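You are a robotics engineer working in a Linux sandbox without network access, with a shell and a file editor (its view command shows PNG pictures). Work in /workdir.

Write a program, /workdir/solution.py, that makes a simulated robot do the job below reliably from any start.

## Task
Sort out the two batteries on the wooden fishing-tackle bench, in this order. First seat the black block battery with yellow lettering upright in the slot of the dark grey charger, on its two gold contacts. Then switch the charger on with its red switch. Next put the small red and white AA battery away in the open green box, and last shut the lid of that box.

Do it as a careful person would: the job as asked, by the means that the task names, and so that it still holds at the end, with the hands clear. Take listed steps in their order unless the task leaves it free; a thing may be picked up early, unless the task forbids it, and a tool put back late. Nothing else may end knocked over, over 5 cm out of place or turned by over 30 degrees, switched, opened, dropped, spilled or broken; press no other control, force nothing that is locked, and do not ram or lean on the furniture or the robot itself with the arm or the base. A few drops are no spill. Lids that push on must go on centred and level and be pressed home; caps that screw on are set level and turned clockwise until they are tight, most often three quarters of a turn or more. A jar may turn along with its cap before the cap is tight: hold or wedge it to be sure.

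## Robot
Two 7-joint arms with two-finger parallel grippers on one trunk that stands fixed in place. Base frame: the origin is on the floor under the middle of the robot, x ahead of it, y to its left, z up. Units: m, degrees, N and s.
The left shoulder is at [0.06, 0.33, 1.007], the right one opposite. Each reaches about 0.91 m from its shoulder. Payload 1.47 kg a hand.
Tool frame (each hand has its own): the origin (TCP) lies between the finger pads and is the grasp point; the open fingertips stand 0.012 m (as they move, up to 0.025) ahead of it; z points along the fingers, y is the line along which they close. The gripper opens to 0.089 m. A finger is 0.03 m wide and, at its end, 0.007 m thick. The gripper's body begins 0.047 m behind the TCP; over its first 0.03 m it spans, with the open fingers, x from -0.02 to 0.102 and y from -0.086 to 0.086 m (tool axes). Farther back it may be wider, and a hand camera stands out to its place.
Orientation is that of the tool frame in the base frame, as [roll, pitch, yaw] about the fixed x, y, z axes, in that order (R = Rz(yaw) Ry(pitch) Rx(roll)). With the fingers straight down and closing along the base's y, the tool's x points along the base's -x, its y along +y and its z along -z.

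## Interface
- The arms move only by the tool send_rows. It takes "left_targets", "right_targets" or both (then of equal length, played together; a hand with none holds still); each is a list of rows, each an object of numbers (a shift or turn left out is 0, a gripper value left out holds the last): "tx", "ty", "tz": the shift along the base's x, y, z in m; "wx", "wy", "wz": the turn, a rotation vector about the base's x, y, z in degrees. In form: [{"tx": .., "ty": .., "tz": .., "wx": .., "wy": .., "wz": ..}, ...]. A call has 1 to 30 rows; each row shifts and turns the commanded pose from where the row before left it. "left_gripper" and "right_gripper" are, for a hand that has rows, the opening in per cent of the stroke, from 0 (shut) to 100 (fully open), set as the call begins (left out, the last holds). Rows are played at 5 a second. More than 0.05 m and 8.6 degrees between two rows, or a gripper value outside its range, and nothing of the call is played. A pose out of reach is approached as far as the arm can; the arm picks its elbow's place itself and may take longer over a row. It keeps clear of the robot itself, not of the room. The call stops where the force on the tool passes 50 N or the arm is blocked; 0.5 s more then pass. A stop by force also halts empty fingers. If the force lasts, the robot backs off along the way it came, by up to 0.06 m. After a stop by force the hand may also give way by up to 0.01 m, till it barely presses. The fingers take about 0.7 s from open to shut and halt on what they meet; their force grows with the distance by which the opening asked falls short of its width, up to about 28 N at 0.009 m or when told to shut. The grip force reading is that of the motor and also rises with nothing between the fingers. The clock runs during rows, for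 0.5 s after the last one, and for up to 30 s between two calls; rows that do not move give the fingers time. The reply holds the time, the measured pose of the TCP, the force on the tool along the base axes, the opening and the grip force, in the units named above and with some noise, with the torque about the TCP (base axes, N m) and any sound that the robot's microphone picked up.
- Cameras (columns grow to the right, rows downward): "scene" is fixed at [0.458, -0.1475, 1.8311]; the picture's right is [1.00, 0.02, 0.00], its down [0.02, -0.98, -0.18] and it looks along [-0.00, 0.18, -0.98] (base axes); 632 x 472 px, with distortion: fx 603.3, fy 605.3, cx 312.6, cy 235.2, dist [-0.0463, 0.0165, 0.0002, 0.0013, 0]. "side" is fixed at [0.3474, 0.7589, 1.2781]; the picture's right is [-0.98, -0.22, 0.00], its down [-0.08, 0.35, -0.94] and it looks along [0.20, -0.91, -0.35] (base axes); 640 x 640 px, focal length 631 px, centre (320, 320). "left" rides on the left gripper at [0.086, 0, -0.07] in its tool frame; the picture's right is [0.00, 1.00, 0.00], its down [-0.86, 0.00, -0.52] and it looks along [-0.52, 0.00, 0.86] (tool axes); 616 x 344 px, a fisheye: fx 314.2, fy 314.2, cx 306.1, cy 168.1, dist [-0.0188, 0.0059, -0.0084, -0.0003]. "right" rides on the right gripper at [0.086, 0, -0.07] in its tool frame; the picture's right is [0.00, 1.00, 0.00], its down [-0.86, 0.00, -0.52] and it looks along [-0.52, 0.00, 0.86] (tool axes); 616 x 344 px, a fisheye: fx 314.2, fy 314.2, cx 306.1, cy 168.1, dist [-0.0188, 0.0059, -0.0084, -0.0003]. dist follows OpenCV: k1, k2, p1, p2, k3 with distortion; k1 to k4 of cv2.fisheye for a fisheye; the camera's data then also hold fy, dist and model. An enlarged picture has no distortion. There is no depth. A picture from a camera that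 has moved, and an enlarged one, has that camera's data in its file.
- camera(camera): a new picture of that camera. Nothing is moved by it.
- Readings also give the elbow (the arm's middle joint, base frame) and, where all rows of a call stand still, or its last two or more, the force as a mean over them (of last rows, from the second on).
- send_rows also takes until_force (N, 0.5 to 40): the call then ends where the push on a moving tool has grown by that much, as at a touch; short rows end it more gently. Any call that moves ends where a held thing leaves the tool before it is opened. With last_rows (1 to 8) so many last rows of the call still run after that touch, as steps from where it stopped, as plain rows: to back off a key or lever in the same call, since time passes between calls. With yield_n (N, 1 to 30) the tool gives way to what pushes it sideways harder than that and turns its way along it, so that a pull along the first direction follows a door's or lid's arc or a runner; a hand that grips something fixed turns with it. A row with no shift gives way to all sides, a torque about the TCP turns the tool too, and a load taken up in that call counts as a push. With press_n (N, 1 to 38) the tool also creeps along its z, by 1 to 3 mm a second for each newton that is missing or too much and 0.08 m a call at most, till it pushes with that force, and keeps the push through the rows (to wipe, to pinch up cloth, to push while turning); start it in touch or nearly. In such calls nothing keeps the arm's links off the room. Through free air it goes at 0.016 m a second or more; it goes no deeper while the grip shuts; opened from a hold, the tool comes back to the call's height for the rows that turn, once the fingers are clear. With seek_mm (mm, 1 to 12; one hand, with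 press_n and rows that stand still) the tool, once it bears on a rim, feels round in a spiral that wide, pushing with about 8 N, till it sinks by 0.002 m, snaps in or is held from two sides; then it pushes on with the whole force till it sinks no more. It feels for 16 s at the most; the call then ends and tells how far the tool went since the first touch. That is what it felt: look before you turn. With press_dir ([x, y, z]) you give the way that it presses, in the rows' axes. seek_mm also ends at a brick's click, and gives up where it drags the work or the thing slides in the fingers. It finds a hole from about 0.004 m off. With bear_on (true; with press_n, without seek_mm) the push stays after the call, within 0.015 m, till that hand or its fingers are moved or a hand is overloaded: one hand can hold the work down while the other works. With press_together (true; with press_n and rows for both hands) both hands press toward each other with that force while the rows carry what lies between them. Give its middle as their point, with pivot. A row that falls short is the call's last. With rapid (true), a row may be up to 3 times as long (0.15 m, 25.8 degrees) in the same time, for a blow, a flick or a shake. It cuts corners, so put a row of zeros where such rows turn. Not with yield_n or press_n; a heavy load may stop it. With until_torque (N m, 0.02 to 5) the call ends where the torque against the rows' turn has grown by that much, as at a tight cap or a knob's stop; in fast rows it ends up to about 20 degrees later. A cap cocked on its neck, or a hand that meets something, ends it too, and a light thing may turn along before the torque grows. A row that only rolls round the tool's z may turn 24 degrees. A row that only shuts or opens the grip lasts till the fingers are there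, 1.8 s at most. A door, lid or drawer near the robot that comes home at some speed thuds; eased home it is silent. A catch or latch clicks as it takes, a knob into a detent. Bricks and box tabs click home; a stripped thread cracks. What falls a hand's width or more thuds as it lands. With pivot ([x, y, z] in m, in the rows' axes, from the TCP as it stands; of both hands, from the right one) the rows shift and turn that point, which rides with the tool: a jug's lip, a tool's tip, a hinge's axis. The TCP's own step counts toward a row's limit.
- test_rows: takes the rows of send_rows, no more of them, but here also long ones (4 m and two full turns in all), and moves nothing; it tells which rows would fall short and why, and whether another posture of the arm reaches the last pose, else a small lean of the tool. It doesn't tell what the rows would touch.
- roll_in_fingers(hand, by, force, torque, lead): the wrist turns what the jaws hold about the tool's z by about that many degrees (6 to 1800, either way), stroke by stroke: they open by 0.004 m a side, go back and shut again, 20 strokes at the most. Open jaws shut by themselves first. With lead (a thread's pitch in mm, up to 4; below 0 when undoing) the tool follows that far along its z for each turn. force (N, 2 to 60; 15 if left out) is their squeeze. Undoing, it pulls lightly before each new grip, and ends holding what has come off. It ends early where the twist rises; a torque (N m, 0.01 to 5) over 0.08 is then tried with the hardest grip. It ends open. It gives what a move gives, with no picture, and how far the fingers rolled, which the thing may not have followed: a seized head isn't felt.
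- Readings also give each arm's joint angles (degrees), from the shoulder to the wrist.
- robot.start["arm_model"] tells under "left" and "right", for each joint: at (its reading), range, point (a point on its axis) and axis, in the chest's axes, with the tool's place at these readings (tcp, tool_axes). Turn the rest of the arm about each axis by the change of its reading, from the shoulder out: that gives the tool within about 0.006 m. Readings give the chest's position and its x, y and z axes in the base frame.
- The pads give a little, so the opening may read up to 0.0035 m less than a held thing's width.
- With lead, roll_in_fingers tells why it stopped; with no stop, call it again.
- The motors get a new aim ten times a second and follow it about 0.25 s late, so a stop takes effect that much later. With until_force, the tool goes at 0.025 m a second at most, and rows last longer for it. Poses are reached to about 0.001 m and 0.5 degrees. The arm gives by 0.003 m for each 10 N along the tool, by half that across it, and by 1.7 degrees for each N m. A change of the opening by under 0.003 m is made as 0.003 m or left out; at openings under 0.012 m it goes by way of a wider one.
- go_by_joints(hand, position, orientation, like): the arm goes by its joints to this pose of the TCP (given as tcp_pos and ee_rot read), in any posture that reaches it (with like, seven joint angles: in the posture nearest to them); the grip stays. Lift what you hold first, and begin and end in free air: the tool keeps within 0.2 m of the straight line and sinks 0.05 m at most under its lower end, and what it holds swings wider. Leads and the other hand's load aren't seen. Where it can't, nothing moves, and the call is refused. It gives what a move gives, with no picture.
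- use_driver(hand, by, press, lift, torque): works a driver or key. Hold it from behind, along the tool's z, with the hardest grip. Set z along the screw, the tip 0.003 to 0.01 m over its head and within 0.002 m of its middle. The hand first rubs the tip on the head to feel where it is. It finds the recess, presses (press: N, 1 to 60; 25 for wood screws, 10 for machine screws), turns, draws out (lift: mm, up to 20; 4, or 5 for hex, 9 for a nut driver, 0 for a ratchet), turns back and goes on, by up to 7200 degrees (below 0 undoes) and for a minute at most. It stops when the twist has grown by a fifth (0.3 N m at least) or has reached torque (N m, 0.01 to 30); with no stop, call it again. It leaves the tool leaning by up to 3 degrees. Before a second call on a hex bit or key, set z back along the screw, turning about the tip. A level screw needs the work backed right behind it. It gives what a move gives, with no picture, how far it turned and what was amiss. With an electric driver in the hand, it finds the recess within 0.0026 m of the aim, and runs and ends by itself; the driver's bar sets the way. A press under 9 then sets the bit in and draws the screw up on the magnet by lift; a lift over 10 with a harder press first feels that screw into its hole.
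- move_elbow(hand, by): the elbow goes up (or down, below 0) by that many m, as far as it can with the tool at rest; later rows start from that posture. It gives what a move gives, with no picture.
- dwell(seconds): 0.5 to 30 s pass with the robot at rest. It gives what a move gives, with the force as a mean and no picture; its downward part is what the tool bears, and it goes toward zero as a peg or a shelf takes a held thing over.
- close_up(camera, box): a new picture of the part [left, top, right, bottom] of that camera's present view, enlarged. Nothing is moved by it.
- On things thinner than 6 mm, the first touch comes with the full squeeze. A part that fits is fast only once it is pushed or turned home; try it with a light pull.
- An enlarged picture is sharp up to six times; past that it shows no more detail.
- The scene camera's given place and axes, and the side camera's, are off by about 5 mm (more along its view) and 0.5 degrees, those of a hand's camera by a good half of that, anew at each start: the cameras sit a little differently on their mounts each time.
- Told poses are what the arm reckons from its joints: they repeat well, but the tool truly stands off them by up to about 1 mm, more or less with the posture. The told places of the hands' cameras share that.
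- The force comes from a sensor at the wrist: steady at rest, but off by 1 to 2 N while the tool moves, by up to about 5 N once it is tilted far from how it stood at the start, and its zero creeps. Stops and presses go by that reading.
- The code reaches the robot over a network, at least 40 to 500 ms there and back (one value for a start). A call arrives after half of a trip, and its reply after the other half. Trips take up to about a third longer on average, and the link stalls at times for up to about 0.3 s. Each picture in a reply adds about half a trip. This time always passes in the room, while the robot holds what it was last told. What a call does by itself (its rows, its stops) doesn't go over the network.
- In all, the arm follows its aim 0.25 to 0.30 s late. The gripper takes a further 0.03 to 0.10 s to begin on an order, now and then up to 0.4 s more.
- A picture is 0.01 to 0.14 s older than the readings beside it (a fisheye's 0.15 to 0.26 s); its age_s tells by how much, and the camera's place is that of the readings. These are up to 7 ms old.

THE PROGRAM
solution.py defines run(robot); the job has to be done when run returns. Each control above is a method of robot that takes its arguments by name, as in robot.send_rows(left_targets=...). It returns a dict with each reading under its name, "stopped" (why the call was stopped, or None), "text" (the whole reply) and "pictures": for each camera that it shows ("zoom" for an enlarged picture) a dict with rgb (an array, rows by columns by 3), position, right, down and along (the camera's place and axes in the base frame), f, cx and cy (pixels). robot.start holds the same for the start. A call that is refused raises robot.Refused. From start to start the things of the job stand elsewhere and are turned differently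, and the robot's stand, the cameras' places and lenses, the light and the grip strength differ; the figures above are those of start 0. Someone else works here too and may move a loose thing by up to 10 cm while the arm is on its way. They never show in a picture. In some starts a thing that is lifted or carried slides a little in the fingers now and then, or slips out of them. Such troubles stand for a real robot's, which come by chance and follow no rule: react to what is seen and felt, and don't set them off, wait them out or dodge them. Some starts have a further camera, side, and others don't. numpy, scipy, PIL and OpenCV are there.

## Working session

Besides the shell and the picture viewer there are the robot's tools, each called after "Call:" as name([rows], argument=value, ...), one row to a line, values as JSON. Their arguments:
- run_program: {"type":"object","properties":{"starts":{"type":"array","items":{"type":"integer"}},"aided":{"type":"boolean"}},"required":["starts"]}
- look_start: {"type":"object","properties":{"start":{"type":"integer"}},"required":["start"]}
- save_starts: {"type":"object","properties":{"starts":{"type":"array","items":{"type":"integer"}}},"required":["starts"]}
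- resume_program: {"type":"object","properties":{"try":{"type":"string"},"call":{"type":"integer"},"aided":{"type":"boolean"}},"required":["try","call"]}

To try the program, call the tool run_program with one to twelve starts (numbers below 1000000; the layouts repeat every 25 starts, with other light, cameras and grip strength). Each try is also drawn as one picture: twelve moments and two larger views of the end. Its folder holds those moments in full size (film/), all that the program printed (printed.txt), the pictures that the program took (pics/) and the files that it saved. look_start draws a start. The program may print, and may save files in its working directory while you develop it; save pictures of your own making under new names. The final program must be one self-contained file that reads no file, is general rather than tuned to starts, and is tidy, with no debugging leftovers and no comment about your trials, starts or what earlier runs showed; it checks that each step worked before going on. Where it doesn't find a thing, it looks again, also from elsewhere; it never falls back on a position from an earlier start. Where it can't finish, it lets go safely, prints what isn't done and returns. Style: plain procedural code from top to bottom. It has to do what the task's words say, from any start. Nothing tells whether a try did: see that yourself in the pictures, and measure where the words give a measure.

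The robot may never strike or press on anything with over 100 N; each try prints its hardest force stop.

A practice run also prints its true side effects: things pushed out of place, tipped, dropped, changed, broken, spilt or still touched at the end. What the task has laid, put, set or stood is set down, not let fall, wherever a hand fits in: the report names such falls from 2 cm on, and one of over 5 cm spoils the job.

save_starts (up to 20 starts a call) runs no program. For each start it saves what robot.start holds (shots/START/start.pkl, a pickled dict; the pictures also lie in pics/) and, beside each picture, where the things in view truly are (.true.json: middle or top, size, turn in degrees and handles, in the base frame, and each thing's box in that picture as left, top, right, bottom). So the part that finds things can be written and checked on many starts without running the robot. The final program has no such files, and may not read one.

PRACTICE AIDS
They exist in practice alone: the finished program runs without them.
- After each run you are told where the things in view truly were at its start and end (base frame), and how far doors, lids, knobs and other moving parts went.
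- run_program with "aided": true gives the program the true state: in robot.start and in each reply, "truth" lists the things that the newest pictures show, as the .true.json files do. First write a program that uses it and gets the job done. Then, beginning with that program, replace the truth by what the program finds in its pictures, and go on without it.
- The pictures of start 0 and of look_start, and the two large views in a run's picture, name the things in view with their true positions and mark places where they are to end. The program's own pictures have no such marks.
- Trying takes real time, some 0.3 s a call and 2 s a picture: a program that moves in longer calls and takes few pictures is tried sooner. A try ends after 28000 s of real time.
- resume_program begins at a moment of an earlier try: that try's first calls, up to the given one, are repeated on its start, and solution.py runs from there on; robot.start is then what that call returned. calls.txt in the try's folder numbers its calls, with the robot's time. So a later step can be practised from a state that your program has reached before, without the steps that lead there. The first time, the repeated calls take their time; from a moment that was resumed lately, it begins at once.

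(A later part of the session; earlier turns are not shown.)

Call:
run_program(starts=[31024,32008,33000,34002,35004,36016,37021,38012,39010,40014,41018,42023])

```text
start 31024: the program ran to its end; ended at 307 s after 137 calls; force stops 0; side effects: none; picture: runs/023_start31024/film.png
truly, at the start (base frame, m): sounder battery middle [0.737, 0.018, 0.825], turned 107.0 degrees; battery charger bay top [0.77, 0.15, 0.832], turned -90.0 degrees; battery charger switch middle [0.708, 0.115, 0.835], turned to -10.0 degrees (shut -10.0, open 10.0); aa battery middle [0.421, 0.115, 0.807], turned -165.0 degrees; lure box middle [0.6, -0.129, 0.825], turned 23.0 degrees; lure box lid middle [0.572, -0.063, 0.92], turned to 100.0 degrees (shut 0.0, open 100.0); oil lantern middle [0.64, -0.38, 0.977], turned -90.0 degrees; oil lantern globe middle [0.638, -0.38, 0.929], slid to -0.0 (shut 0.0, open 0.04); oil lantern wick dial middle [0.571, -0.38, 0.832], turned to 0.0 degrees (shut 0.0, open 90.0); spoon lure middle [0.495, 0.297, 0.811], turned -90.0 degrees; spoon lure middle [0.499, 0.346, 0.811], turned -77.0 degrees; lure tray middle [0.51, 0.38, 0.812], turned -90.0 degrees; wobbler lure middle [0.513, 0.395, 0.816], turned -86.0 degrees; kitchen scale tare button middle [0.744, -0.235, 0.819], slid to -0.0 (shut 0.0, open 0.002); wobbler lure middle [0.503, 0.437, 0.816], turned -79.0 degrees
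truly, at the end (base frame, m): sounder battery middle [0.773, 0.149, 0.857], turned -91.0 degrees; battery charger bay top [0.77, 0.15, 0.832], turned -90.0 degrees; battery charger switch middle [0.708, 0.115, 0.835], turned to 10.0 degrees (shut -10.0, open 10.0); aa battery middle [0.617, -0.141, 0.815], turned 113.0 degrees; lure box middle [0.6, -0.128, 0.825], turned 23.0 degrees; lure box lid middle [0.6, -0.129, 0.857], turned to -0.0 degrees (shut 0.0, open 100.0); spoon lure middle [0.499, 0.346, 0.811], turned -77.0 degrees; wobbler lure middle [0.513, 0.395, 0.816], turned -86.0 degrees; spoon lure middle [0.495, 0.297, 0.811], turned -90.0 degrees; wobbler lure middle [0.503, 0.437, 0.816], turned -79.0 degrees; lure tray middle [0.51, 0.38, 0.812], turned -90.0 degrees; wobbler lure middle [0.504, 0.475, 0.816], turned -85.0 degrees; oil lantern middle [0.64, -0.38, 0.977], turned -90.0 degrees; oil lantern globe middle [0.638, -0.38, 0.929], slid to -0.0 (shut 0.0, open 0.04); oil lantern wick dial middle [0.571, -0.38, 0.832], turned to 0.0 degrees (shut 0.0, open 90.0)
truly, parts that move: battery charger switch turns from -10 (shut) to 10 (open) degrees: -10 at the start, -10 to 10 on the way, 10 at the end; lure box lid turns from 0 (shut) to 100 (open) degrees: 100 at the start, -0 to 100 on the way, -0 at the end; oil lantern globe slides from 0 (shut) to 40 (open) mm: -0 at the start, -0 to -0 on the way, -0 at the end; oil lantern wick dial turns from 0 (shut) to 90 (open) degrees: 0 at the start, 0 to 0 on the way, 0 at the end; kitchen scale tare button slides from 0 (shut) to 2 (open) mm: -0 at the start, -0 to -0 on the way, -0 at the end; dynamo lamp crank turns from 0 (shut) to 360 (open) degrees: 0 at the start, 0 to 0 on the way, 0 at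 the end; dynamo lamp switch turns from -10 (shut) to 10 (open) degrees: -10 at the start, -10 to -10 on the way, -10 at the end
Setback while trying to seat the block battery in the charger: the block is not where it was
All done.

start 32008: the program ran to its end; ended at 326 s after 138 calls; force stops 0; side effects: none; picture: runs/023_start32008/film.png
truly, at the start (base frame, m): sounder battery middle [0.514, -0.109, 0.825], turned -141.0 degrees; battery charger bay top [0.77, 0.15, 0.832], turned -90.0 degrees; battery charger switch middle [0.708, 0.115, 0.835], turned to -10.0 degrees (shut -10.0, open 10.0); aa battery middle [0.405, 0.182, 0.807], turned 57.0 degrees; lure box middle [0.639, -0.046, 0.825], turned -3.0 degrees; lure box lid middle [0.642, 0.026, 0.92], turned to 100.0 degrees (shut 0.0, open 100.0); spoon lure middle [0.495, 0.297, 0.811], turned -90.0 degrees; oil lantern middle [0.64, -0.38, 0.977], turned -90.0 degrees; oil lantern globe middle [0.638, -0.38, 0.929], slid to -0.0 (shut 0.0, open 0.04); spoon lure middle [0.499, 0.346, 0.811], turned -77.0 degrees
truly, at the end (base frame, m): sounder battery middle [0.769, 0.15, 0.857], turned -90.0 degrees; battery charger bay top [0.77, 0.15, 0.832], turned -90.0 degrees; battery charger switch middle [0.708, 0.115, 0.835], turned to 10.0 degrees (shut -10.0, open 10.0); aa battery middle [0.632, -0.061, 0.815], turned -93.0 degrees; lure box middle [0.639, -0.045, 0.825], turned -3.0 degrees; lure box lid middle [0.639, -0.046, 0.857], turned to -0.0 degrees (shut 0.0, open 100.0); spoon lure middle [0.499, 0.346, 0.811], turned -77.0 degrees; wobbler lure middle [0.513, 0.395, 0.816], turned -86.0 degrees; wobbler lure middle [0.503, 0.437, 0.816], turned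 -79.0 degrees; spoon lure middle [0.495, 0.297, 0.811], turned -90.0 degrees; lure tray middle [0.51, 0.38, 0.812], turned -90.0 degrees; wobbler lure middle [0.504, 0.475, 0.816], turned -85.0 degrees; oil lantern middle [0.64, -0.38, 0.977], turned -90.0 degrees; oil lantern globe middle [0.638, -0.38, 0.929], slid to -0.0 (shut 0.0, open 0.04); oil lantern wick dial middle [0.571, -0.38, 0.832], turned to 0.0 degrees (shut 0.0, open 90.0)
truly, parts that move: battery charger switch turns from -10 (shut) to 10 (open) degrees: -10 at the start, -10 to 10 on the way, 10 at the end; lure box lid turns from 0 (shut) to 100 (open) degrees: 100 at the start, -0 to 100 on the way, -0 at the end; oil lantern globe slides from 0 (shut) to 40 (open) mm: -0 at the start, -0 to -0 on the way, -0 at the end; oil lantern wick dial turns from 0 (shut) to 90 (open) degrees: 0 at the start, 0 to 0 on the way, 0 at the end; kitchen scale tare button slides from 0 (shut) to 2 (open) mm: -0 at the start, -0 to -0 on the way, -0 at the end; tackle bench sixth drawer slides from 0 (shut) to 394 (open) mm: 0 at the start, 0 to 0 on the way, 0 at the end; dynamo lamp crank turns from 0 (shut) to 360 (open) degrees: 0 at the start, 0 to 0 on the way, 0 at the end; dynamo lamp switch turns from -10 (shut) to 10 (open) degrees: -10 at the start, -10 to -10 on the way, -10 at the end
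Setback while trying to seat the block battery in the charger: the left hand was held up: stopped in row 10 (left hand): the held thing left the tool; the commanded pose is now the measured one
Setback while trying to seat the block battery in the charger: the block is not where it was
All done.

start 33000: the program ran to its end; ended at 243 s after 106 calls; force stops 0; side effects: none; picture: runs/023_start33000/film.png
truly, at the start (base frame, m): sounder battery middle [0.626, 0.155, 0.825], turned -50.0 degrees; battery charger bay top [0.77, 0.15, 0.832], turned -90.0 degrees; battery charger switch middle [0.708, 0.115, 0.835], turned to -10.0 degrees (shut -10.0, open 10.0); aa battery middle [0.473, 0.119, 0.807], turned 138.0 degrees; lure box middle [0.516, -0.158, 0.825], turned 14.0 degrees; lure box lid middle [0.498, -0.089, 0.92], turned to 100.0 degrees (shut 0.0, open 100.0); oil lantern middle [0.64, -0.38, 0.977], turned -90.0 degrees; oil lantern globe middle [0.638, -0.38, 0.929], slid to -0.0 (shut 0.0, open 0.04); spoon lure middle [0.495, 0.297, 0.811], turned -90.0 degrees; oil lantern wick dial middle [0.571, -0.38, 0.832], turned to 0.0 degrees (shut 0.0, open 90.0); spoon lure middle [0.499, 0.346, 0.811], turned -77.0 degrees
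truly, at the end (base frame, m): sounder battery middle [0.768, 0.153, 0.857], turned -90.0 degrees; battery charger bay top [0.77, 0.15, 0.832], turned -90.0 degrees; battery charger switch middle [0.708, 0.115, 0.835], turned to 10.0 degrees (shut -10.0, open 10.0); aa battery middle [0.522, -0.173, 0.815], turned 105.0 degrees; lure box middle [0.516, -0.158, 0.825], turned 14.0 degrees; lure box lid middle [0.516, -0.159, 0.857], turned to -0.0 degrees (shut 0.0, open 100.0); spoon lure middle [0.499, 0.346, 0.811], turned -77.0 degrees; wobbler lure middle [0.513, 0.395, 0.816], turned -86.0 degrees; spoon lure middle [0.495, 0.297, 0.811], turned -90.0 degrees; wobbler lure middle [0.503, 0.437, 0.816], turned -79.0 degrees; lure tray middle [0.51, 0.38, 0.812], turned -90.0 degrees; wobbler lure middle [0.504, 0.475, 0.816], turned -85.0 degrees; oil lantern middle [0.64, -0.38, 0.977], turned -90.0 degrees; oil lantern globe middle [0.638, -0.38, 0.929], slid to -0.0 (shut 0.0, open 0.04); oil lantern wick dial middle [0.571, -0.38, 0.832], turned to 0.0 degrees (shut 0.0, open 90.0)
truly, parts that move: battery charger switch turns from -10 (shut) to 10 (open) degrees: -10 at the start, -10 to 10 on the way, 10 at the end; lure box lid turns from 0 (shut) to 100 (open) degrees: 100 at the start, -0 to 100 on the way, -0 at the end; oil lantern globe slides from 0 (shut) to 40 (open) mm: -0 at the start, -0 to -0 on the way, -0 at the end; oil lantern wick dial turns from 0 (shut) to 90 (open) degrees: 0 at the start, 0 to 0 on the way, 0 at the end; tackle bench sixth drawer slides from 0 (shut) to 394 (open) mm: 0 at the start, 0 to 0 on the way, 0 at the end; dynamo lamp crank turns from 0 (shut) to 360 (open) degrees: 0 at the start, 0 to 0 on the way, 0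 at the end; dynamo lamp switch turns from -10 (shut) to 10 (open) degrees: -10 at the start, -10 to -10 on the way, -10 at the end; kitchen scale tare button slides from 0 (shut) to 2 (open) mm: -0 at the start, -0 to -0 on the way, -0 at the end
All done.

start 34002: the program ran to its end; ended at 316 s after 127 calls; force stops 0; side effects: none; picture: runs/023_start34002/film.png
truly, at the start (base frame, m): sounder battery middle [0.682, -0.027, 0.825], turned 24.0 degrees; battery charger bay top [0.77, 0.15, 0.832], turned -90.0 degrees; battery charger switch middle [0.708, 0.115, 0.835], turned to -10.0 degrees (shut -10.0, open 10.0); aa battery middle [0.419, 0.105, 0.807], turned -90.0 degrees; lure box middle [0.542, -0.105, 0.825], turned -6.0 degrees; lure box lid middle [0.549, -0.034, 0.92], turned to 100.0 degrees (shut 0.0, open 100.0); spoon lure middle [0.495, 0.297, 0.811], turned -90.0 degrees; oil lantern middle [0.64, -0.38, 0.977], turned -90.0 degrees; oil lantern globe middle [0.638, -0.38, 0.929], slid to -0.0 (shut 0.0, open 0.04); spoon lure middle [0.499, 0.346, 0.811], turned -77.0 degrees; oil lantern wick dial middle [0.571, -0.38, 0.832], turned to 0.0 degrees (shut 0.0, open 90.0); wobbler lure middle [0.513, 0.395, 0.816], turned -86.0 degrees; lure tray middle [0.51, 0.38, 0.812], turned -90.0 degrees; wobbler lure middle [0.503, 0.437, 0.816], turned -79.0 degrees
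truly, at the end (base frame, m): sounder battery middle [0.771, 0.148, 0.857], turned -90.0 degrees; battery charger bay top [0.77, 0.15, 0.832], turned -90.0 degrees; battery charger switch middle [0.708, 0.115, 0.835], turned to 10.0 degrees (shut -10.0, open 10.0); aa battery middle [0.544, -0.124, 0.815], turned -96.0 degrees; lure box middle [0.542, -0.104, 0.825], turned -6.0 degrees; lure box lid middle [0.542, -0.105, 0.857], turned to -0.0 degrees (shut 0.0, open 100.0); spoon lure middle [0.499, 0.346, 0.811], turned -77.0 degrees; wobbler lure middle [0.513, 0.395, 0.816], turned -86.0 degrees; wobbler lure middle [0.503, 0.437, 0.816], turned -79.0 degrees; spoon lure middle [0.495, 0.297, 0.811], turned -90.0 degrees; lure tray middle [0.51, 0.38, 0.812], turned -90.0 degrees; wobbler lure middle [0.504, 0.475, 0.816], turned -85.0 degrees; oil lantern middle [0.64, -0.38, 0.977], turned -90.0 degrees; oil lantern globe middle [0.638, -0.38, 0.929], slid to -0.0 (shut 0.0, open 0.04); oil lantern wick dial middle [0.571, -0.38, 0.832], turned to 0.0 degrees (shut 0.0, open 90.0)
truly, parts that move: battery charger switch turns from -10 (shut) to 10 (open) degrees: -10 at the start, -10 to 10 on the way, 10 at the end; lure box lid turns from 0 (shut) to 100 (open) degrees: 100 at the start, -0 to 100 on the way, -0 at the end; oil lantern globe slides from 0 (shut) to 40 (open) mm: -0 at the start, -0 to -0 on the way, -0 at the end; oil lantern wick dial turns from 0 (shut) to 90 (open) degrees: 0 at the start, 0 to 0 on the way, 0 at the end; kitchen scale tare button slides from 0 (shut) to 2 (open) mm: -0 at the start, -0 to -0 on the way, -0 at the end; tackle bench sixth drawer slides from 0 (shut) to 394 (open) mm: 0 at the start, 0 to 0 on the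 way, 0 at the end; dynamo lamp crank turns from 0 (shut) to 360 (open) degrees: 0 at the start, 0 to 0 on the way, 0 at the end; dynamo lamp switch turns from -10 (shut) to 10 (open) degrees: -10 at the start, -10 to -10 on the way, -10 at the end
All done.

start 35004: the program ran to its end; ended at 247 s after 106 calls; force stops 0; side effects: none; picture: runs/023_start35004/film.png
truly, at the start (base frame, m): sounder battery middle [0.692, 0.021, 0.825], turned -19.0 degrees; battery charger bay top [0.77, 0.15, 0.832], turned -90.0 degrees; battery charger switch middle [0.708, 0.115, 0.835], turned to -10.0 degrees (shut -10.0, open 10.0); aa battery middle [0.402, 0.106, 0.807], turned -105.0 degrees; lure box middle [0.542, -0.139, 0.825], turned 20.0 degrees; lure box lid middle [0.517, -0.072, 0.92], turned to 100.0 degrees (shut 0.0, open 100.0); spoon lure middle [0.495, 0.297, 0.811], turned -90.0 degrees; spoon lure middle [0.499, 0.346, 0.811], turned -77.0 degrees; oil lantern middle [0.64, -0.38, 0.977], turned -90.0 degrees; oil lantern globe middle [0.638, -0.38, 0.929], slid to -0.0 (shut 0.0, open 0.04); wobbler lure middle [0.513, 0.395, 0.816], turned -86.0 degrees; lure tray middle [0.51, 0.38, 0.812], turned -90.0 degrees; oil lantern wick dial middle [0.571, -0.38, 0.832], turned to 0.0 degrees (shut 0.0, open 90.0); wobbler lure middle [0.503, 0.437, 0.816], turned -79.0 degrees
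truly, at the end (base frame, m): sounder battery middle [0.771, 0.15, 0.857], turned 90.0 degrees; battery charger bay top [0.77, 0.15, 0.832], turned -90.0 degrees; battery charger switch middle [0.708, 0.115, 0.835], turned to 10.0 degrees (shut -10.0, open 10.0); aa battery middle [0.54, -0.157, 0.815], turned 110.0 degrees; lure box middle [0.542, -0.139, 0.825], turned 20.0 degrees; lure box lid middle [0.542, -0.14, 0.857], turned to -0.0 degrees (shut 0.0, open 100.0); spoon lure middle [0.499, 0.346, 0.811], turned -77.0 degrees; wobbler lure middle [0.513, 0.395, 0.816], turned -86.0 degrees; wobbler lure middle [0.503, 0.437, 0.816], turned -79.0 degrees; spoon lure middle [0.495, 0.297, 0.811], turned -90.0 degrees; lure tray middle [0.51, 0.38, 0.812], turned -90.0 degrees; wobbler lure middle [0.504, 0.475, 0.816], turned -85.0 degrees; oil lantern middle [0.64, -0.38, 0.977], turned -90.0 degrees; oil lantern globe middle [0.638, -0.38, 0.929], slid to -0.0 (shut 0.0, open 0.04); oil lantern wick dial middle [0.571, -0.38, 0.832], turned to 0.0 degrees (shut 0.0, open 90.0)
truly, parts that move: battery charger switch turns from -10 (shut) to 10 (open) degrees: -10 at the start, -10 to 10 on the way, 10 at the end; lure box lid turns from 0 (shut) to 100 (open) degrees: 100 at the start, -0 to 100 on the way, -0 at the end; oil lantern globe slides from 0 (shut) to 40 (open) mm: -0 at the start, -0 to -0 on the way, -0 at the end; oil lantern wick dial turns from 0 (shut) to 90 (open) degrees: 0 at the start, 0 to 0 on the way, 0 at the end; kitchen scale tare button slides from 0 (shut) to 2 (open) mm: -0 at the start, -0 to -0 on the way, -0 at the end; dynamo lamp crank turns from 0 (shut) to 360 (open) degrees: 0 at the start, 0 to 0 on the way, 0 at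 the end; dynamo lamp switch turns from -10 (shut) to 10 (open) degrees: -10 at the start, -10 to -10 on the way, -10 at the end
All done.

start 36016: the program ran to its end; ended at 326 s after 129 calls; force stops 0; side effects: none; picture: runs/023_start36016/film.png
truly, at the start (base frame, m): sounder battery middle [0.584, -0.185, 0.825], turned -102.0 degrees; battery charger bay top [0.77, 0.1, 0.832], turned -90.0 degrees; battery charger switch middle [0.708, 0.065, 0.835], turned to -10.0 degrees (shut -10.0, open 10.0); aa battery middle [0.639, 0.183, 0.807], turned -155.0 degrees; lure box middle [0.459, -0.165, 0.825], turned -113.0 degrees; lure box lid middle [0.525, -0.193, 0.92], turned to 100.0 degrees (shut 0.0, open 100.0); spoon lure middle [0.495, 0.247, 0.811], turned -90.0 degrees; spoon lure middle [0.499, 0.296, 0.811], turned -77.0 degrees; lure tray middle [0.51, 0.33, 0.812], turned -90.0 degrees; wobbler lure middle [0.513, 0.345, 0.816], turned -86.0 degrees; wobbler lure middle [0.503, 0.387, 0.816], turned -79.0 degrees; oil lantern middle [0.64, -0.43, 0.977], turned -90.0 degrees; oil lantern globe middle [0.638, -0.43, 0.929], slid to -0.0 (shut 0.0, open 0.04)
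truly, at the end (base frame, m): sounder battery middle [0.77, 0.103, 0.857], turned 90.0 degrees; battery charger bay top [0.77, 0.1, 0.832], turned -90.0 degrees; battery charger switch middle [0.708, 0.065, 0.835], turned to 10.0 degrees (shut -10.0, open 10.0); aa battery middle [0.443, -0.152, 0.815], turned -23.0 degrees; lure box middle [0.459, -0.165, 0.825], turned -113.0 degrees; lure box lid middle [0.458, -0.165, 0.857], turned to -0.0 degrees (shut 0.0, open 100.0); wobbler lure middle [0.503, 0.387, 0.816], turned -79.0 degrees; wobbler lure middle [0.513, 0.345, 0.816], turned -86.0 degrees; wobbler lure middle [0.504, 0.425, 0.816], turned -85.0 degrees; spoon lure middle [0.499, 0.296, 0.811], turned -77.0 degrees; lure tray middle [0.51, 0.33, 0.812], turned -90.0 degrees; spoon lure middle [0.495, 0.247, 0.811], turned -90.0 degrees; oil lantern middle [0.64, -0.43, 0.977], turned -90.0 degrees; oil lantern globe middle [0.638, -0.43, 0.929], slid to -0.0 (shut 0.0, open 0.04); oil lantern wick dial middle [0.571, -0.43, 0.832], turned to 0.0 degrees (shut 0.0, open 90.0)
truly, parts that move: battery charger switch turns from -10 (shut) to 10 (open) degrees: -10 at the start, -10 to 10 on the way, 10 at the end; lure box lid turns from 0 (shut) to 100 (open) degrees: 100 at the start, -0 to 100 on the way, -0 at the end; oil lantern globe slides from 0 (shut) to 40 (open) mm: -0 at the start, -0 to -0 on the way, -0 at the end; oil lantern wick dial turns from 0 (shut) to 90 (open) degrees: 0 at the start, 0 to 0 on the way, 0 at the end; kitchen scale tare button slides from 0 (shut) to 2 (open) mm: -0 at the start, -0 to -0 on the way, -0 at the end; dynamo lamp crank turns from 0 (shut) to 360 (open) degrees: 0 at the start, 0 to 0 on the way,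 0 at the end; dynamo lamp switch turns from -10 (shut) to 10 (open) degrees: -10 at the start, -10 to -10 on the way, -10 at the end; tackle bench seventh drawer slides from 0 (shut) to 394 (open) mm: 0 at the start, 0 to 0 on the way, 0 at the end
All done.

start 37021: the program ran to its end; ended at 245 s after 106 calls; force stops 0; side effects: none; picture: runs/023_start37021/film.png
truly, at the start (base frame, m): sounder battery middle [0.543, 0.006, 0.825], turned 6.0 degrees; battery charger bay top [0.77, 0.15, 0.832], turned -90.0 degrees; battery charger switch middle [0.708, 0.115, 0.835], turned to -10.0 degrees (shut -10.0, open 10.0); aa battery middle [0.626, 0.174, 0.807], turned 24.0 degrees; lure box middle [0.484, -0.206, 0.825], turned -69.0 degrees; lure box lid middle [0.551, -0.18, 0.92], turned to 100.0 degrees (shut 0.0, open 100.0); oil lantern middle [0.64, -0.38, 0.977], turned -90.0 degrees; oil lantern globe middle [0.638, -0.38, 0.929], slid to -0.0 (shut 0.0, open 0.04); spoon lure middle [0.495, 0.297, 0.811], turned -90.0 degrees; spoon lure middle [0.499, 0.346, 0.811], turned -77.0 degrees; oil lantern wick dial middle [0.571, -0.38, 0.832], turned to 0.0 degrees (shut 0.0, open 90.0)
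truly, at the end (base frame, m): sounder battery middle [0.771, 0.151, 0.857], turned 90.0 degrees; battery charger bay top [0.77, 0.15, 0.832], turned -90.0 degrees; battery charger switch middle [0.708, 0.115, 0.835], turned to 10.0 degrees (shut -10.0, open 10.0); aa battery middle [0.464, -0.207, 0.815], turned -158.0 degrees; lure box middle [0.485, -0.206, 0.825], turned -69.0 degrees; lure box lid middle [0.484, -0.206, 0.857], turned to -0.0 degrees (shut 0.0, open 100.0); spoon lure middle [0.499, 0.346, 0.811], turned -77.0 degrees; wobbler lure middle [0.513, 0.395, 0.816], turned -86.0 degrees; wobbler lure middle [0.503, 0.437, 0.816], turned -79.0 degrees; spoon lure middle [0.495, 0.297, 0.811], turned -90.0 degrees; lure tray middle [0.51, 0.38, 0.812], turned -90.0 degrees; wobbler lure middle [0.504, 0.475, 0.816], turned -85.0 degrees; oil lantern middle [0.64, -0.38, 0.977], turned -90.0 degrees; oil lantern globe middle [0.638, -0.38, 0.929], slid to -0.0 (shut 0.0, open 0.04); oil lantern wick dial middle [0.571, -0.38, 0.832], turned to 0.0 degrees (shut 0.0, open 90.0)
truly, parts that move: battery charger switch turns from -10 (shut) to 10 (open) degrees: -10 at the start, -10 to 10 on the way, 10 at the end; lure box lid turns from 0 (shut) to 100 (open) degrees: 100 at the start, -0 to 100 on the way, -0 at the end; oil lantern globe slides from 0 (shut) to 40 (open) mm: -0 at the start, -0 to -0 on the way, -0 at the end; oil lantern wick dial turns from 0 (shut) to 90 (open) degrees: 0 at the start, 0 to 0 on the way, 0 at the end; kitchen scale tare button slides from 0 (shut) to 2 (open) mm: -0 at the start, -0 to -0 on the way, -0 at the end; dynamo lamp crank turns from 0 (shut) to 360 (open) degrees: 0 at the start, 0 to 0 on the way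, 0 at the end; dynamo lamp switch turns from -10 (shut) to 10 (open) degrees: -10 at the start, -10 to -10 on the way, -10 at the end
All done.

start 38012: the program ran to its end; ended at 246 s after 105 calls; force stops 0; side effects: none; picture: runs/023_start38012/film.png
truly, at the start (base frame, m): sounder battery middle [0.738, -0.04, 0.825], turned -145.0 degrees; battery charger bay top [0.77, 0.1, 0.832], turned -90.0 degrees; battery charger switch middle [0.708, 0.065, 0.835], turned to -10.0 degrees (shut -10.0, open 10.0); aa battery middle [0.668, 0.252, 0.807], turned 166.0 degrees; lure box middle [0.552, -0.17, 0.825], turned 102.0 degrees; lure box lid middle [0.482, -0.185, 0.92], turned to 100.0 degrees (shut 0.0, open 100.0); spoon lure middle [0.495, 0.247, 0.811], turned -90.0 degrees; spoon lure middle [0.499, 0.296, 0.811], turned -77.0 degrees; wobbler lure middle [0.513, 0.345, 0.816], turned -86.0 degrees; lure tray middle [0.51, 0.33, 0.812], turned -90.0 degrees; wobbler lure middle [0.503, 0.387, 0.816], turned -79.0 degrees; wobbler lure middle [0.504, 0.425, 0.816], turned -85.0 degrees; oil lantern middle [0.64, -0.43, 0.977], turned -90.0 degrees; oil lantern globe middle [0.638, -0.43, 0.929], slid to -0.0 (shut 0.0, open 0.04)
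truly, at the end (base frame, m): sounder battery middle [0.772, 0.099, 0.857], turned -90.0 degrees; battery charger bay top [0.77, 0.1, 0.832], turned -90.0 degrees; battery charger switch middle [0.708, 0.065, 0.835], turned to 10.0 degrees (shut -10.0, open 10.0); aa battery middle [0.556, -0.171, 0.815], turned -121.0 degrees; lure box middle [0.551, -0.17, 0.825], turned 102.0 degrees; lure box lid middle [0.552, -0.17, 0.857], turned to -0.0 degrees (shut 0.0, open 100.0); wobbler lure middle [0.503, 0.387, 0.816], turned -79.0 degrees; wobbler lure middle [0.513, 0.345, 0.816], turned -86.0 degrees; wobbler lure middle [0.504, 0.425, 0.816], turned -85.0 degrees; spoon lure middle [0.499, 0.296, 0.811], turned -77.0 degrees; lure tray middle [0.51, 0.33, 0.812], turned -90.0 degrees; spoon lure middle [0.495, 0.247, 0.811], turned -90.0 degrees; oil lantern middle [0.64, -0.43, 0.977], turned -90.0 degrees; oil lantern globe middle [0.638, -0.43, 0.929], slid to -0.0 (shut 0.0, open 0.04); oil lantern wick dial middle [0.571, -0.43, 0.832], turned to 0.0 degrees (shut 0.0, open 90.0)
truly, parts that move: battery charger switch turns from -10 (shut) to 10 (open) degrees: -10 at the start, -10 to 10 on the way, 10 at the end; lure box lid turns from 0 (shut) to 100 (open) degrees: 100 at the start, -0 to 100 on the way, -0 at the end; oil lantern globe slides from 0 (shut) to 40 (open) mm: -0 at the start, -0 to -0 on the way, -0 at the end; oil lantern wick dial turns from 0 (shut) to 90 (open) degrees: 0 at the start, 0 to 0 on the way, 0 at the end; kitchen scale tare button slides from 0 (shut) to 2 (open) mm: -0 at the start, -0 to -0 on the way, -0 at the end; tackle bench sixth drawer slides from 0 (shut) to 394 (open) mm: 0 at the start, 0 to 0 on the way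, 0 at the end; dynamo lamp crank turns from 0 (shut) to 360 (open) degrees: 0 at the start, 0 to 0 on the way, 0 at the end; tackle bench seventh drawer slides from 0 (shut) to 394 (open) mm: 0 at the start, 0 to 0 on the way, 0 at the end
All done.

start 39010: the program ran to its end; ended at 256 s after 111 calls; force stops 0; side effects: none; picture: runs/023_start39010/film.png
truly, at the start (base frame, m): sounder battery middle [0.592, 0.002, 0.825], turned -119.0 degrees; battery charger bay top [0.77, 0.15, 0.832], turned -90.0 degrees; battery charger switch middle [0.708, 0.115, 0.835], turned to -10.0 degrees (shut -10.0, open 10.0); aa battery middle [0.58, 0.181, 0.807], turned -152.0 degrees; lure box middle [0.572, -0.216, 0.825], turned -7.0 degrees; lure box lid middle [0.581, -0.145, 0.92], turned to 100.0 degrees (shut 0.0, open 100.0); spoon lure middle [0.495, 0.297, 0.811], turned -90.0 degrees; oil lantern middle [0.64, -0.38, 0.977], turned -90.0 degrees; spoon lure middle [0.499, 0.346, 0.811], turned -77.0 degrees; oil lantern globe middle [0.638, -0.38, 0.929], slid to -0.0 (shut 0.0, open 0.04); oil lantern wick dial middle [0.571, -0.38, 0.832], turned to 0.0 degrees (shut 0.0, open 90.0); lure tray middle [0.51, 0.38, 0.812], turned -90.0 degrees; wobbler lure middle [0.513, 0.395, 0.816], turned -86.0 degrees
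truly, at the end (base frame, m): sounder battery middle [0.771, 0.151, 0.857], turned -90.0 degrees; battery charger bay top [0.77, 0.15, 0.832], turned -90.0 degrees; battery charger switch middle [0.708, 0.115, 0.835], turned to 10.0 degrees (shut -10.0, open 10.0); aa battery middle [0.561, -0.213, 0.815], turned -146.0 degrees; lure box middle [0.572, -0.216, 0.825], turned -7.0 degrees; lure box lid middle [0.572, -0.217, 0.857], turned to -0.0 degrees (shut 0.0, open 100.0); spoon lure middle [0.499, 0.346, 0.811], turned -77.0 degrees; wobbler lure middle [0.513, 0.395, 0.816], turned -86.0 degrees; wobbler lure middle [0.503, 0.437, 0.816], turned -79.0 degrees; spoon lure middle [0.495, 0.297, 0.811], turned -90.0 degrees; lure tray middle [0.51, 0.38, 0.812], turned -90.0 degrees; wobbler lure middle [0.504, 0.475, 0.816], turned -85.0 degrees; oil lantern middle [0.64, -0.38, 0.977], turned -90.0 degrees; oil lantern globe middle [0.638, -0.38, 0.929], slid to -0.0 (shut 0.0, open 0.04); oil lantern wick dial middle [0.571, -0.38, 0.832], turned to 0.0 degrees (shut 0.0, open 90.0)
truly, parts that move: battery charger switch turns from -10 (shut) to 10 (open) degrees: -10 at the start, -10 to 10 on the way, 10 at the end; lure box lid turns from 0 (shut) to 100 (open) degrees: 100 at the start, -0 to 100 on the way, -0 at the end; oil lantern globe slides from 0 (shut) to 40 (open) mm: -0 at the start, -0 to -0 on the way, -0 at the end; oil lantern wick dial turns from 0 (shut) to 90 (open) degrees: 0 at the start, 0 to 0 on the way, 0 at the end; tackle bench sixth drawer slides from 0 (shut) to 394 (open) mm: 0 at the start, 0 to 0 on the way, 0 at the end; kitchen scale tare button slides from 0 (shut) to 2 (open) mm: -0 at the start, -0 to -0 on the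 way, -0 at the end; tackle bench seventh drawer slides from 0 (shut) to 394 (open) mm: 0 at the start, 0 to 0 on the way, 0 at the end; dynamo lamp crank turns from 0 (shut) to 360 (open) degrees: 0 at the start, 0 to 0 on the way, 0 at the end
All done.

start 40014: the program ran to its end; ended at 344 s after 135 calls; force stops 0; side effects: none; picture: runs/023_start40014/film.png
truly, at the start (base frame, m): sounder battery middle [0.507, 0.128, 0.825], turned -143.0 degrees; battery charger bay top [0.77, 0.2, 0.832], turned -90.0 degrees; battery charger switch middle [0.708, 0.165, 0.835], turned to -10.0 degrees (shut -10.0, open 10.0); aa battery middle [0.414, 0.196, 0.807], turned -72.0 degrees; lure box middle [0.476, -0.163, 0.825], turned -17.0 degrees; lure box lid middle [0.497, -0.095, 0.92], turned to 100.0 degrees (shut 0.0, open 100.0); spoon lure middle [0.495, 0.347, 0.811], turned -90.0 degrees; oil lantern middle [0.64, -0.33, 0.977], turned -90.0 degrees; oil lantern globe middle [0.638, -0.33, 0.929], slid to -0.0 (shut 0.0, open 0.04); spoon lure middle [0.499, 0.396, 0.811], turned -77.0 degrees; oil lantern wick dial middle [0.571, -0.33, 0.832], turned to 0.0 degrees (shut 0.0, open 90.0); lure tray middle [0.51, 0.43, 0.812], turned -90.0 degrees; wobbler lure middle [0.513, 0.445, 0.816], turned -86.0 degrees
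truly, at the end (base frame, m): sounder battery middle [0.769, 0.196, 0.857], turned -90.0 degrees; battery charger bay top [0.77, 0.2, 0.832], turned -90.0 degrees; battery charger switch middle [0.708, 0.165, 0.835], turned to 10.0 degrees (shut -10.0, open 10.0); aa battery middle [0.477, -0.184, 0.815], turned -108.0 degrees; lure box middle [0.476, -0.162, 0.825], turned -18.0 degrees; lure box lid middle [0.476, -0.163, 0.857], turned to -0.0 degrees (shut 0.0, open 100.0); spoon lure middle [0.495, 0.347, 0.811], turned -90.0 degrees; spoon lure middle [0.499, 0.396, 0.811], turned -77.0 degrees; wobbler lure middle [0.513, 0.445, 0.816], turned -86.0 degrees; lure tray middle [0.51, 0.43, 0.812], turned -90.0 degrees; wobbler lure middle [0.503, 0.487, 0.816], turned -79.0 degrees; oil lantern middle [0.64, -0.33, 0.977], turned -90.0 degrees; oil lantern globe middle [0.638, -0.33, 0.929], slid to -0.0 (shut 0.0, open 0.04); wobbler lure middle [0.504, 0.525, 0.816], turned -85.0 degrees; oil lantern wick dial middle [0.571, -0.33, 0.832], turned to 0.0 degrees (shut 0.0, open 90.0)
truly, parts that move: battery charger switch turns from -10 (shut) to 10 (open) degrees: -10 at the start, -10 to 10 on the way, 10 at the end; lure box lid turns from 0 (shut) to 100 (open) degrees: 100 at the start, -0 to 100 on the way, -0 at the end; oil lantern globe slides from 0 (shut) to 40 (open) mm: -0 at the start, -0 to -0 on the way, -0 at the end; oil lantern wick dial turns from 0 (shut) to 90 (open) degrees: 0 at the start, 0 to 0 on the way, 0 at the end; tackle bench sixth drawer slides from 0 (shut) to 394 (open) mm: 0 at the start, 0 to 0 on the way, 0 at the end; kitchen scale tare button slides from 0 (shut) to 2 (open) mm: -0 at the start, -0 to -0 on the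 way, -0 at the end; tackle bench seventh drawer slides from 0 (shut) to 394 (open) mm: 0 at the start, 0 to 0 on the way, 0 at the end; dynamo lamp crank turns from 0 (shut) to 360 (open) degrees: 0 at the start, 0 to 0 on the way, 0 at the end
Setback while trying to seat the block battery in the charger: the left hand was held up: stopped in row 5 (left hand): the held thing left the tool; the commanded pose is now the measured one
Setback while trying to seat the block battery in the charger: the block is not where it was
All done.

start 41018: the program ran to its end; ended at 274 s after 106 calls; force stops 0; side effects: none; picture: runs/023_start41018/film.png
truly, at the start (base frame, m): sounder battery middle [0.509, 0.156, 0.825], turned 130.0 degrees; battery charger bay top [0.77, 0.15, 0.832], turned -90.0 degrees; battery charger switch middle [0.708, 0.115, 0.835], turned to -10.0 degrees (shut -10.0, open 10.0); aa battery middle [0.425, 0.132, 0.807], turned -7.0 degrees; lure box middle [0.448, -0.227, 0.825], turned -118.0 degrees; lure box lid middle [0.511, -0.261, 0.92], turned to 100.0 degrees (shut 0.0, open 100.0); spoon lure middle [0.495, 0.297, 0.811], turned -90.0 degrees; spoon lure middle [0.499, 0.346, 0.811], turned -77.0 degrees; lure tray middle [0.51, 0.38, 0.812], turned -90.0 degrees; wobbler lure middle [0.513, 0.395, 0.816], turned -86.0 degrees; oil lantern middle [0.64, -0.38, 0.977], turned -90.0 degrees; oil lantern globe middle [0.638, -0.38, 0.929], slid to -0.0 (shut 0.0, open 0.04); wobbler lure middle [0.503, 0.437, 0.816], turned -79.0 degrees; oil lantern wick dial middle [0.571, -0.38, 0.832], turned to 0.0 degrees (shut 0.0, open 90.0); wobbler lure middle [0.504, 0.475, 0.816], turned -85.0 degrees
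truly, at the end (base frame, m): sounder battery middle [0.771, 0.147, 0.857], turned 90.0 degrees; battery charger bay top [0.77, 0.15, 0.832], turned -90.0 degrees; battery charger switch middle [0.708, 0.115, 0.835], turned to 10.0 degrees (shut -10.0, open 10.0); aa battery middle [0.429, -0.22, 0.815], turned 152.0 degrees; lure box middle [0.448, -0.227, 0.825], turned -118.0 degrees; lure box lid middle [0.447, -0.226, 0.857], turned to -0.0 degrees (shut 0.0, open 100.0); spoon lure middle [0.499, 0.346, 0.811], turned -77.0 degrees; wobbler lure middle [0.513, 0.395, 0.816], turned -86.0 degrees; wobbler lure middle [0.503, 0.437, 0.816], turned -79.0 degrees; spoon lure middle [0.495, 0.297, 0.811], turned -90.0 degrees; lure tray middle [0.51, 0.38, 0.812], turned -90.0 degrees; wobbler lure middle [0.504, 0.475, 0.816], turned -85.0 degrees; oil lantern middle [0.64, -0.38, 0.977], turned -90.0 degrees; oil lantern globe middle [0.638, -0.38, 0.929], slid to -0.0 (shut 0.0, open 0.04); oil lantern wick dial middle [0.571, -0.38, 0.832], turned to 0.0 degrees (shut 0.0, open 90.0)
truly, parts that move: battery charger switch turns from -10 (shut) to 10 (open) degrees: -10 at the start, -10 to 10 on the way, 10 at the end; lure box lid turns from 0 (shut) to 100 (open) degrees: 100 at the start, -0 to 100 on the way, -0 at the end; oil lantern globe slides from 0 (shut) to 40 (open) mm: -0 at the start, -0 to -0 on the way, -0 at the end; oil lantern wick dial turns from 0 (shut) to 90 (open) degrees: 0 at the start, 0 to 0 on the way, 0 at the end; dynamo lamp crank turns from 0 (shut) to 360 (open) degrees: 0 at the start, 0 to 0 on the way, 0 at the end; dynamo lamp switch turns from -10 (shut) to 10 (open) degrees: -10 at the start, -10 to -10 on the way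, -10 at the end; kitchen scale tare button slides from 0 (shut) to 2 (open) mm: -0 at the start, -0 to -0 on the way, -0 at the end; tackle bench eighth drawer slides from 0 (shut) to 394 (open) mm: 0 at the start, 0 to 0 on the way, 0 at the end
All done.

start 42023: the program ran to its end; ended at 291 s after 118 calls; force stops 0; side effects: none; picture: runs/023_start42023/film.png
truly, at the start (base frame, m): sounder battery middle [0.486, -0.089, 0.825], turned -9.0 degrees; battery charger bay top [0.77, 0.15, 0.832], turned -90.0 degrees; battery charger switch middle [0.708, 0.115, 0.835], turned to -10.0 degrees (shut -10.0, open 10.0); aa battery middle [0.628, 0.167, 0.807], turned 72.0 degrees; lure box middle [0.497, -0.211, 0.825], turned -9.0 degrees; lure box lid middle [0.508, -0.14, 0.92], turned to 100.0 degrees (shut 0.0, open 100.0); spoon lure middle [0.495, 0.297, 0.811], turned -90.0 degrees; oil lantern middle [0.64, -0.38, 0.977], turned -90.0 degrees; spoon lure middle [0.499, 0.346, 0.811], turned -77.0 degrees; oil lantern globe middle [0.638, -0.38, 0.929], slid to -0.0 (shut 0.0, open 0.04); oil lantern wick dial middle [0.571, -0.38, 0.832], turned to 0.0 degrees (shut 0.0, open 90.0); wobbler lure middle [0.513, 0.395, 0.816], turned -86.0 degrees; lure tray middle [0.51, 0.38, 0.812], turned -90.0 degrees
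truly, at the end (base frame, m): sounder battery middle [0.772, 0.151, 0.857], turned 90.0 degrees; battery charger bay top [0.77, 0.15, 0.832], turned -90.0 degrees; battery charger switch middle [0.708, 0.115, 0.835], turned to 10.0 degrees (shut -10.0, open 10.0); aa battery middle [0.495, -0.23, 0.815], turned 83.0 degrees; lure box middle [0.497, -0.21, 0.825], turned -10.0 degrees; lure box lid middle [0.497, -0.211, 0.857], turned to -0.0 degrees (shut 0.0, open 100.0); spoon lure middle [0.499, 0.346, 0.811], turned -77.0 degrees; wobbler lure middle [0.513, 0.395, 0.816], turned -86.0 degrees; wobbler lure middle [0.503, 0.437, 0.816], turned -79.0 degrees; spoon lure middle [0.495, 0.297, 0.811], turned -90.0 degrees; lure tray middle [0.51, 0.38, 0.812], turned -90.0 degrees; wobbler lure middle [0.504, 0.475, 0.816], turned -85.0 degrees; oil lantern middle [0.64, -0.38, 0.977], turned -90.0 degrees; oil lantern globe middle [0.638, -0.38, 0.929], slid to -0.0 (shut 0.0, open 0.04); oil lantern wick dial middle [0.571, -0.38, 0.832], turned to 0.0 degrees (shut 0.0, open 90.0)
truly, parts that move: battery charger switch turns from -10 (shut) to 10 (open) degrees: -10 at the start, -10 to 10 on the way, 10 at the end; lure box lid turns from 0 (shut) to 100 (open) degrees: 100 at the start, -0 to 100 on the way, -0 at the end; oil lantern globe slides from 0 (shut) to 40 (open) mm: -0 at the start, -0 to -0 on the way, -0 at the end; oil lantern wick dial turns from 0 (shut) to 90 (open) degrees: 0 at the start, 0 to 0 on the way, 0 at the end; kitchen scale tare button slides from 0 (shut) to 2 (open) mm: -0 at the start, -0 to -0 on the way, -0 at the end; dynamo lamp crank turns from 0 (shut) to 360 (open) degrees: 0 at the start, 0 to 0 on the way, 0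 at the end; dynamo lamp switch turns from -10 (shut) to 10 (open) degrees: -10 at the start, -10 to -10 on the way, -10 at the end
Setback while trying to seat the block battery in the charger: the block is not where it was
All done.
```

View /workdir/runs/023_start32008/film.png

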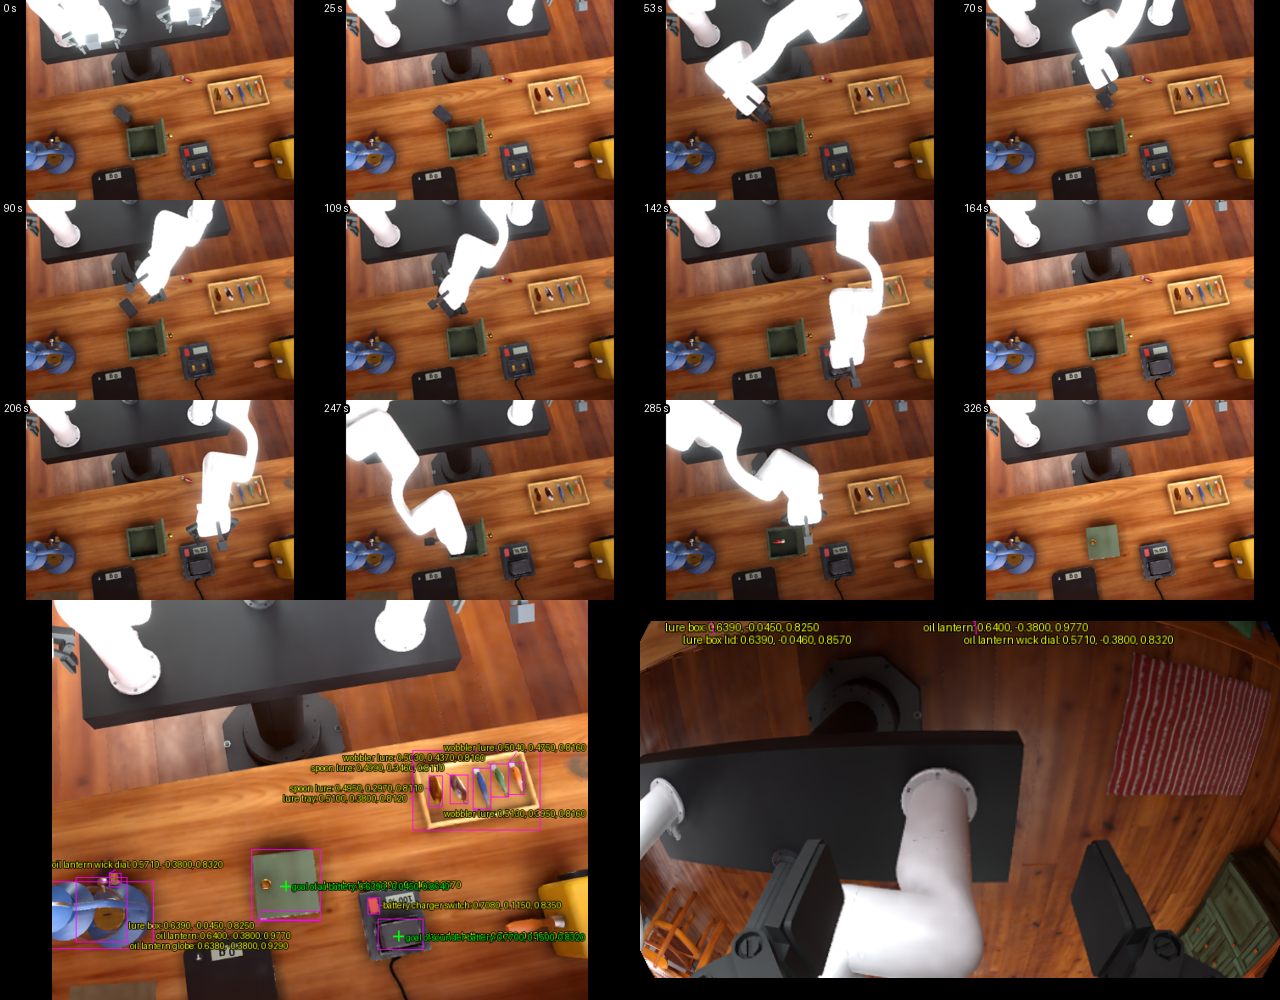

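```bash
cd /workdir && md5sum solution.py final_v4.py runs/023_start42023/solution.py
```

```text
da06758e435a6a6b15c2ee1b1e9744ca  solution.py
da06758e435a6a6b15c2ee1b1e9744ca  final_v4.py
da06758e435a6a6b15c2ee1b1e9744ca  runs/023_start42023/solution.py
```

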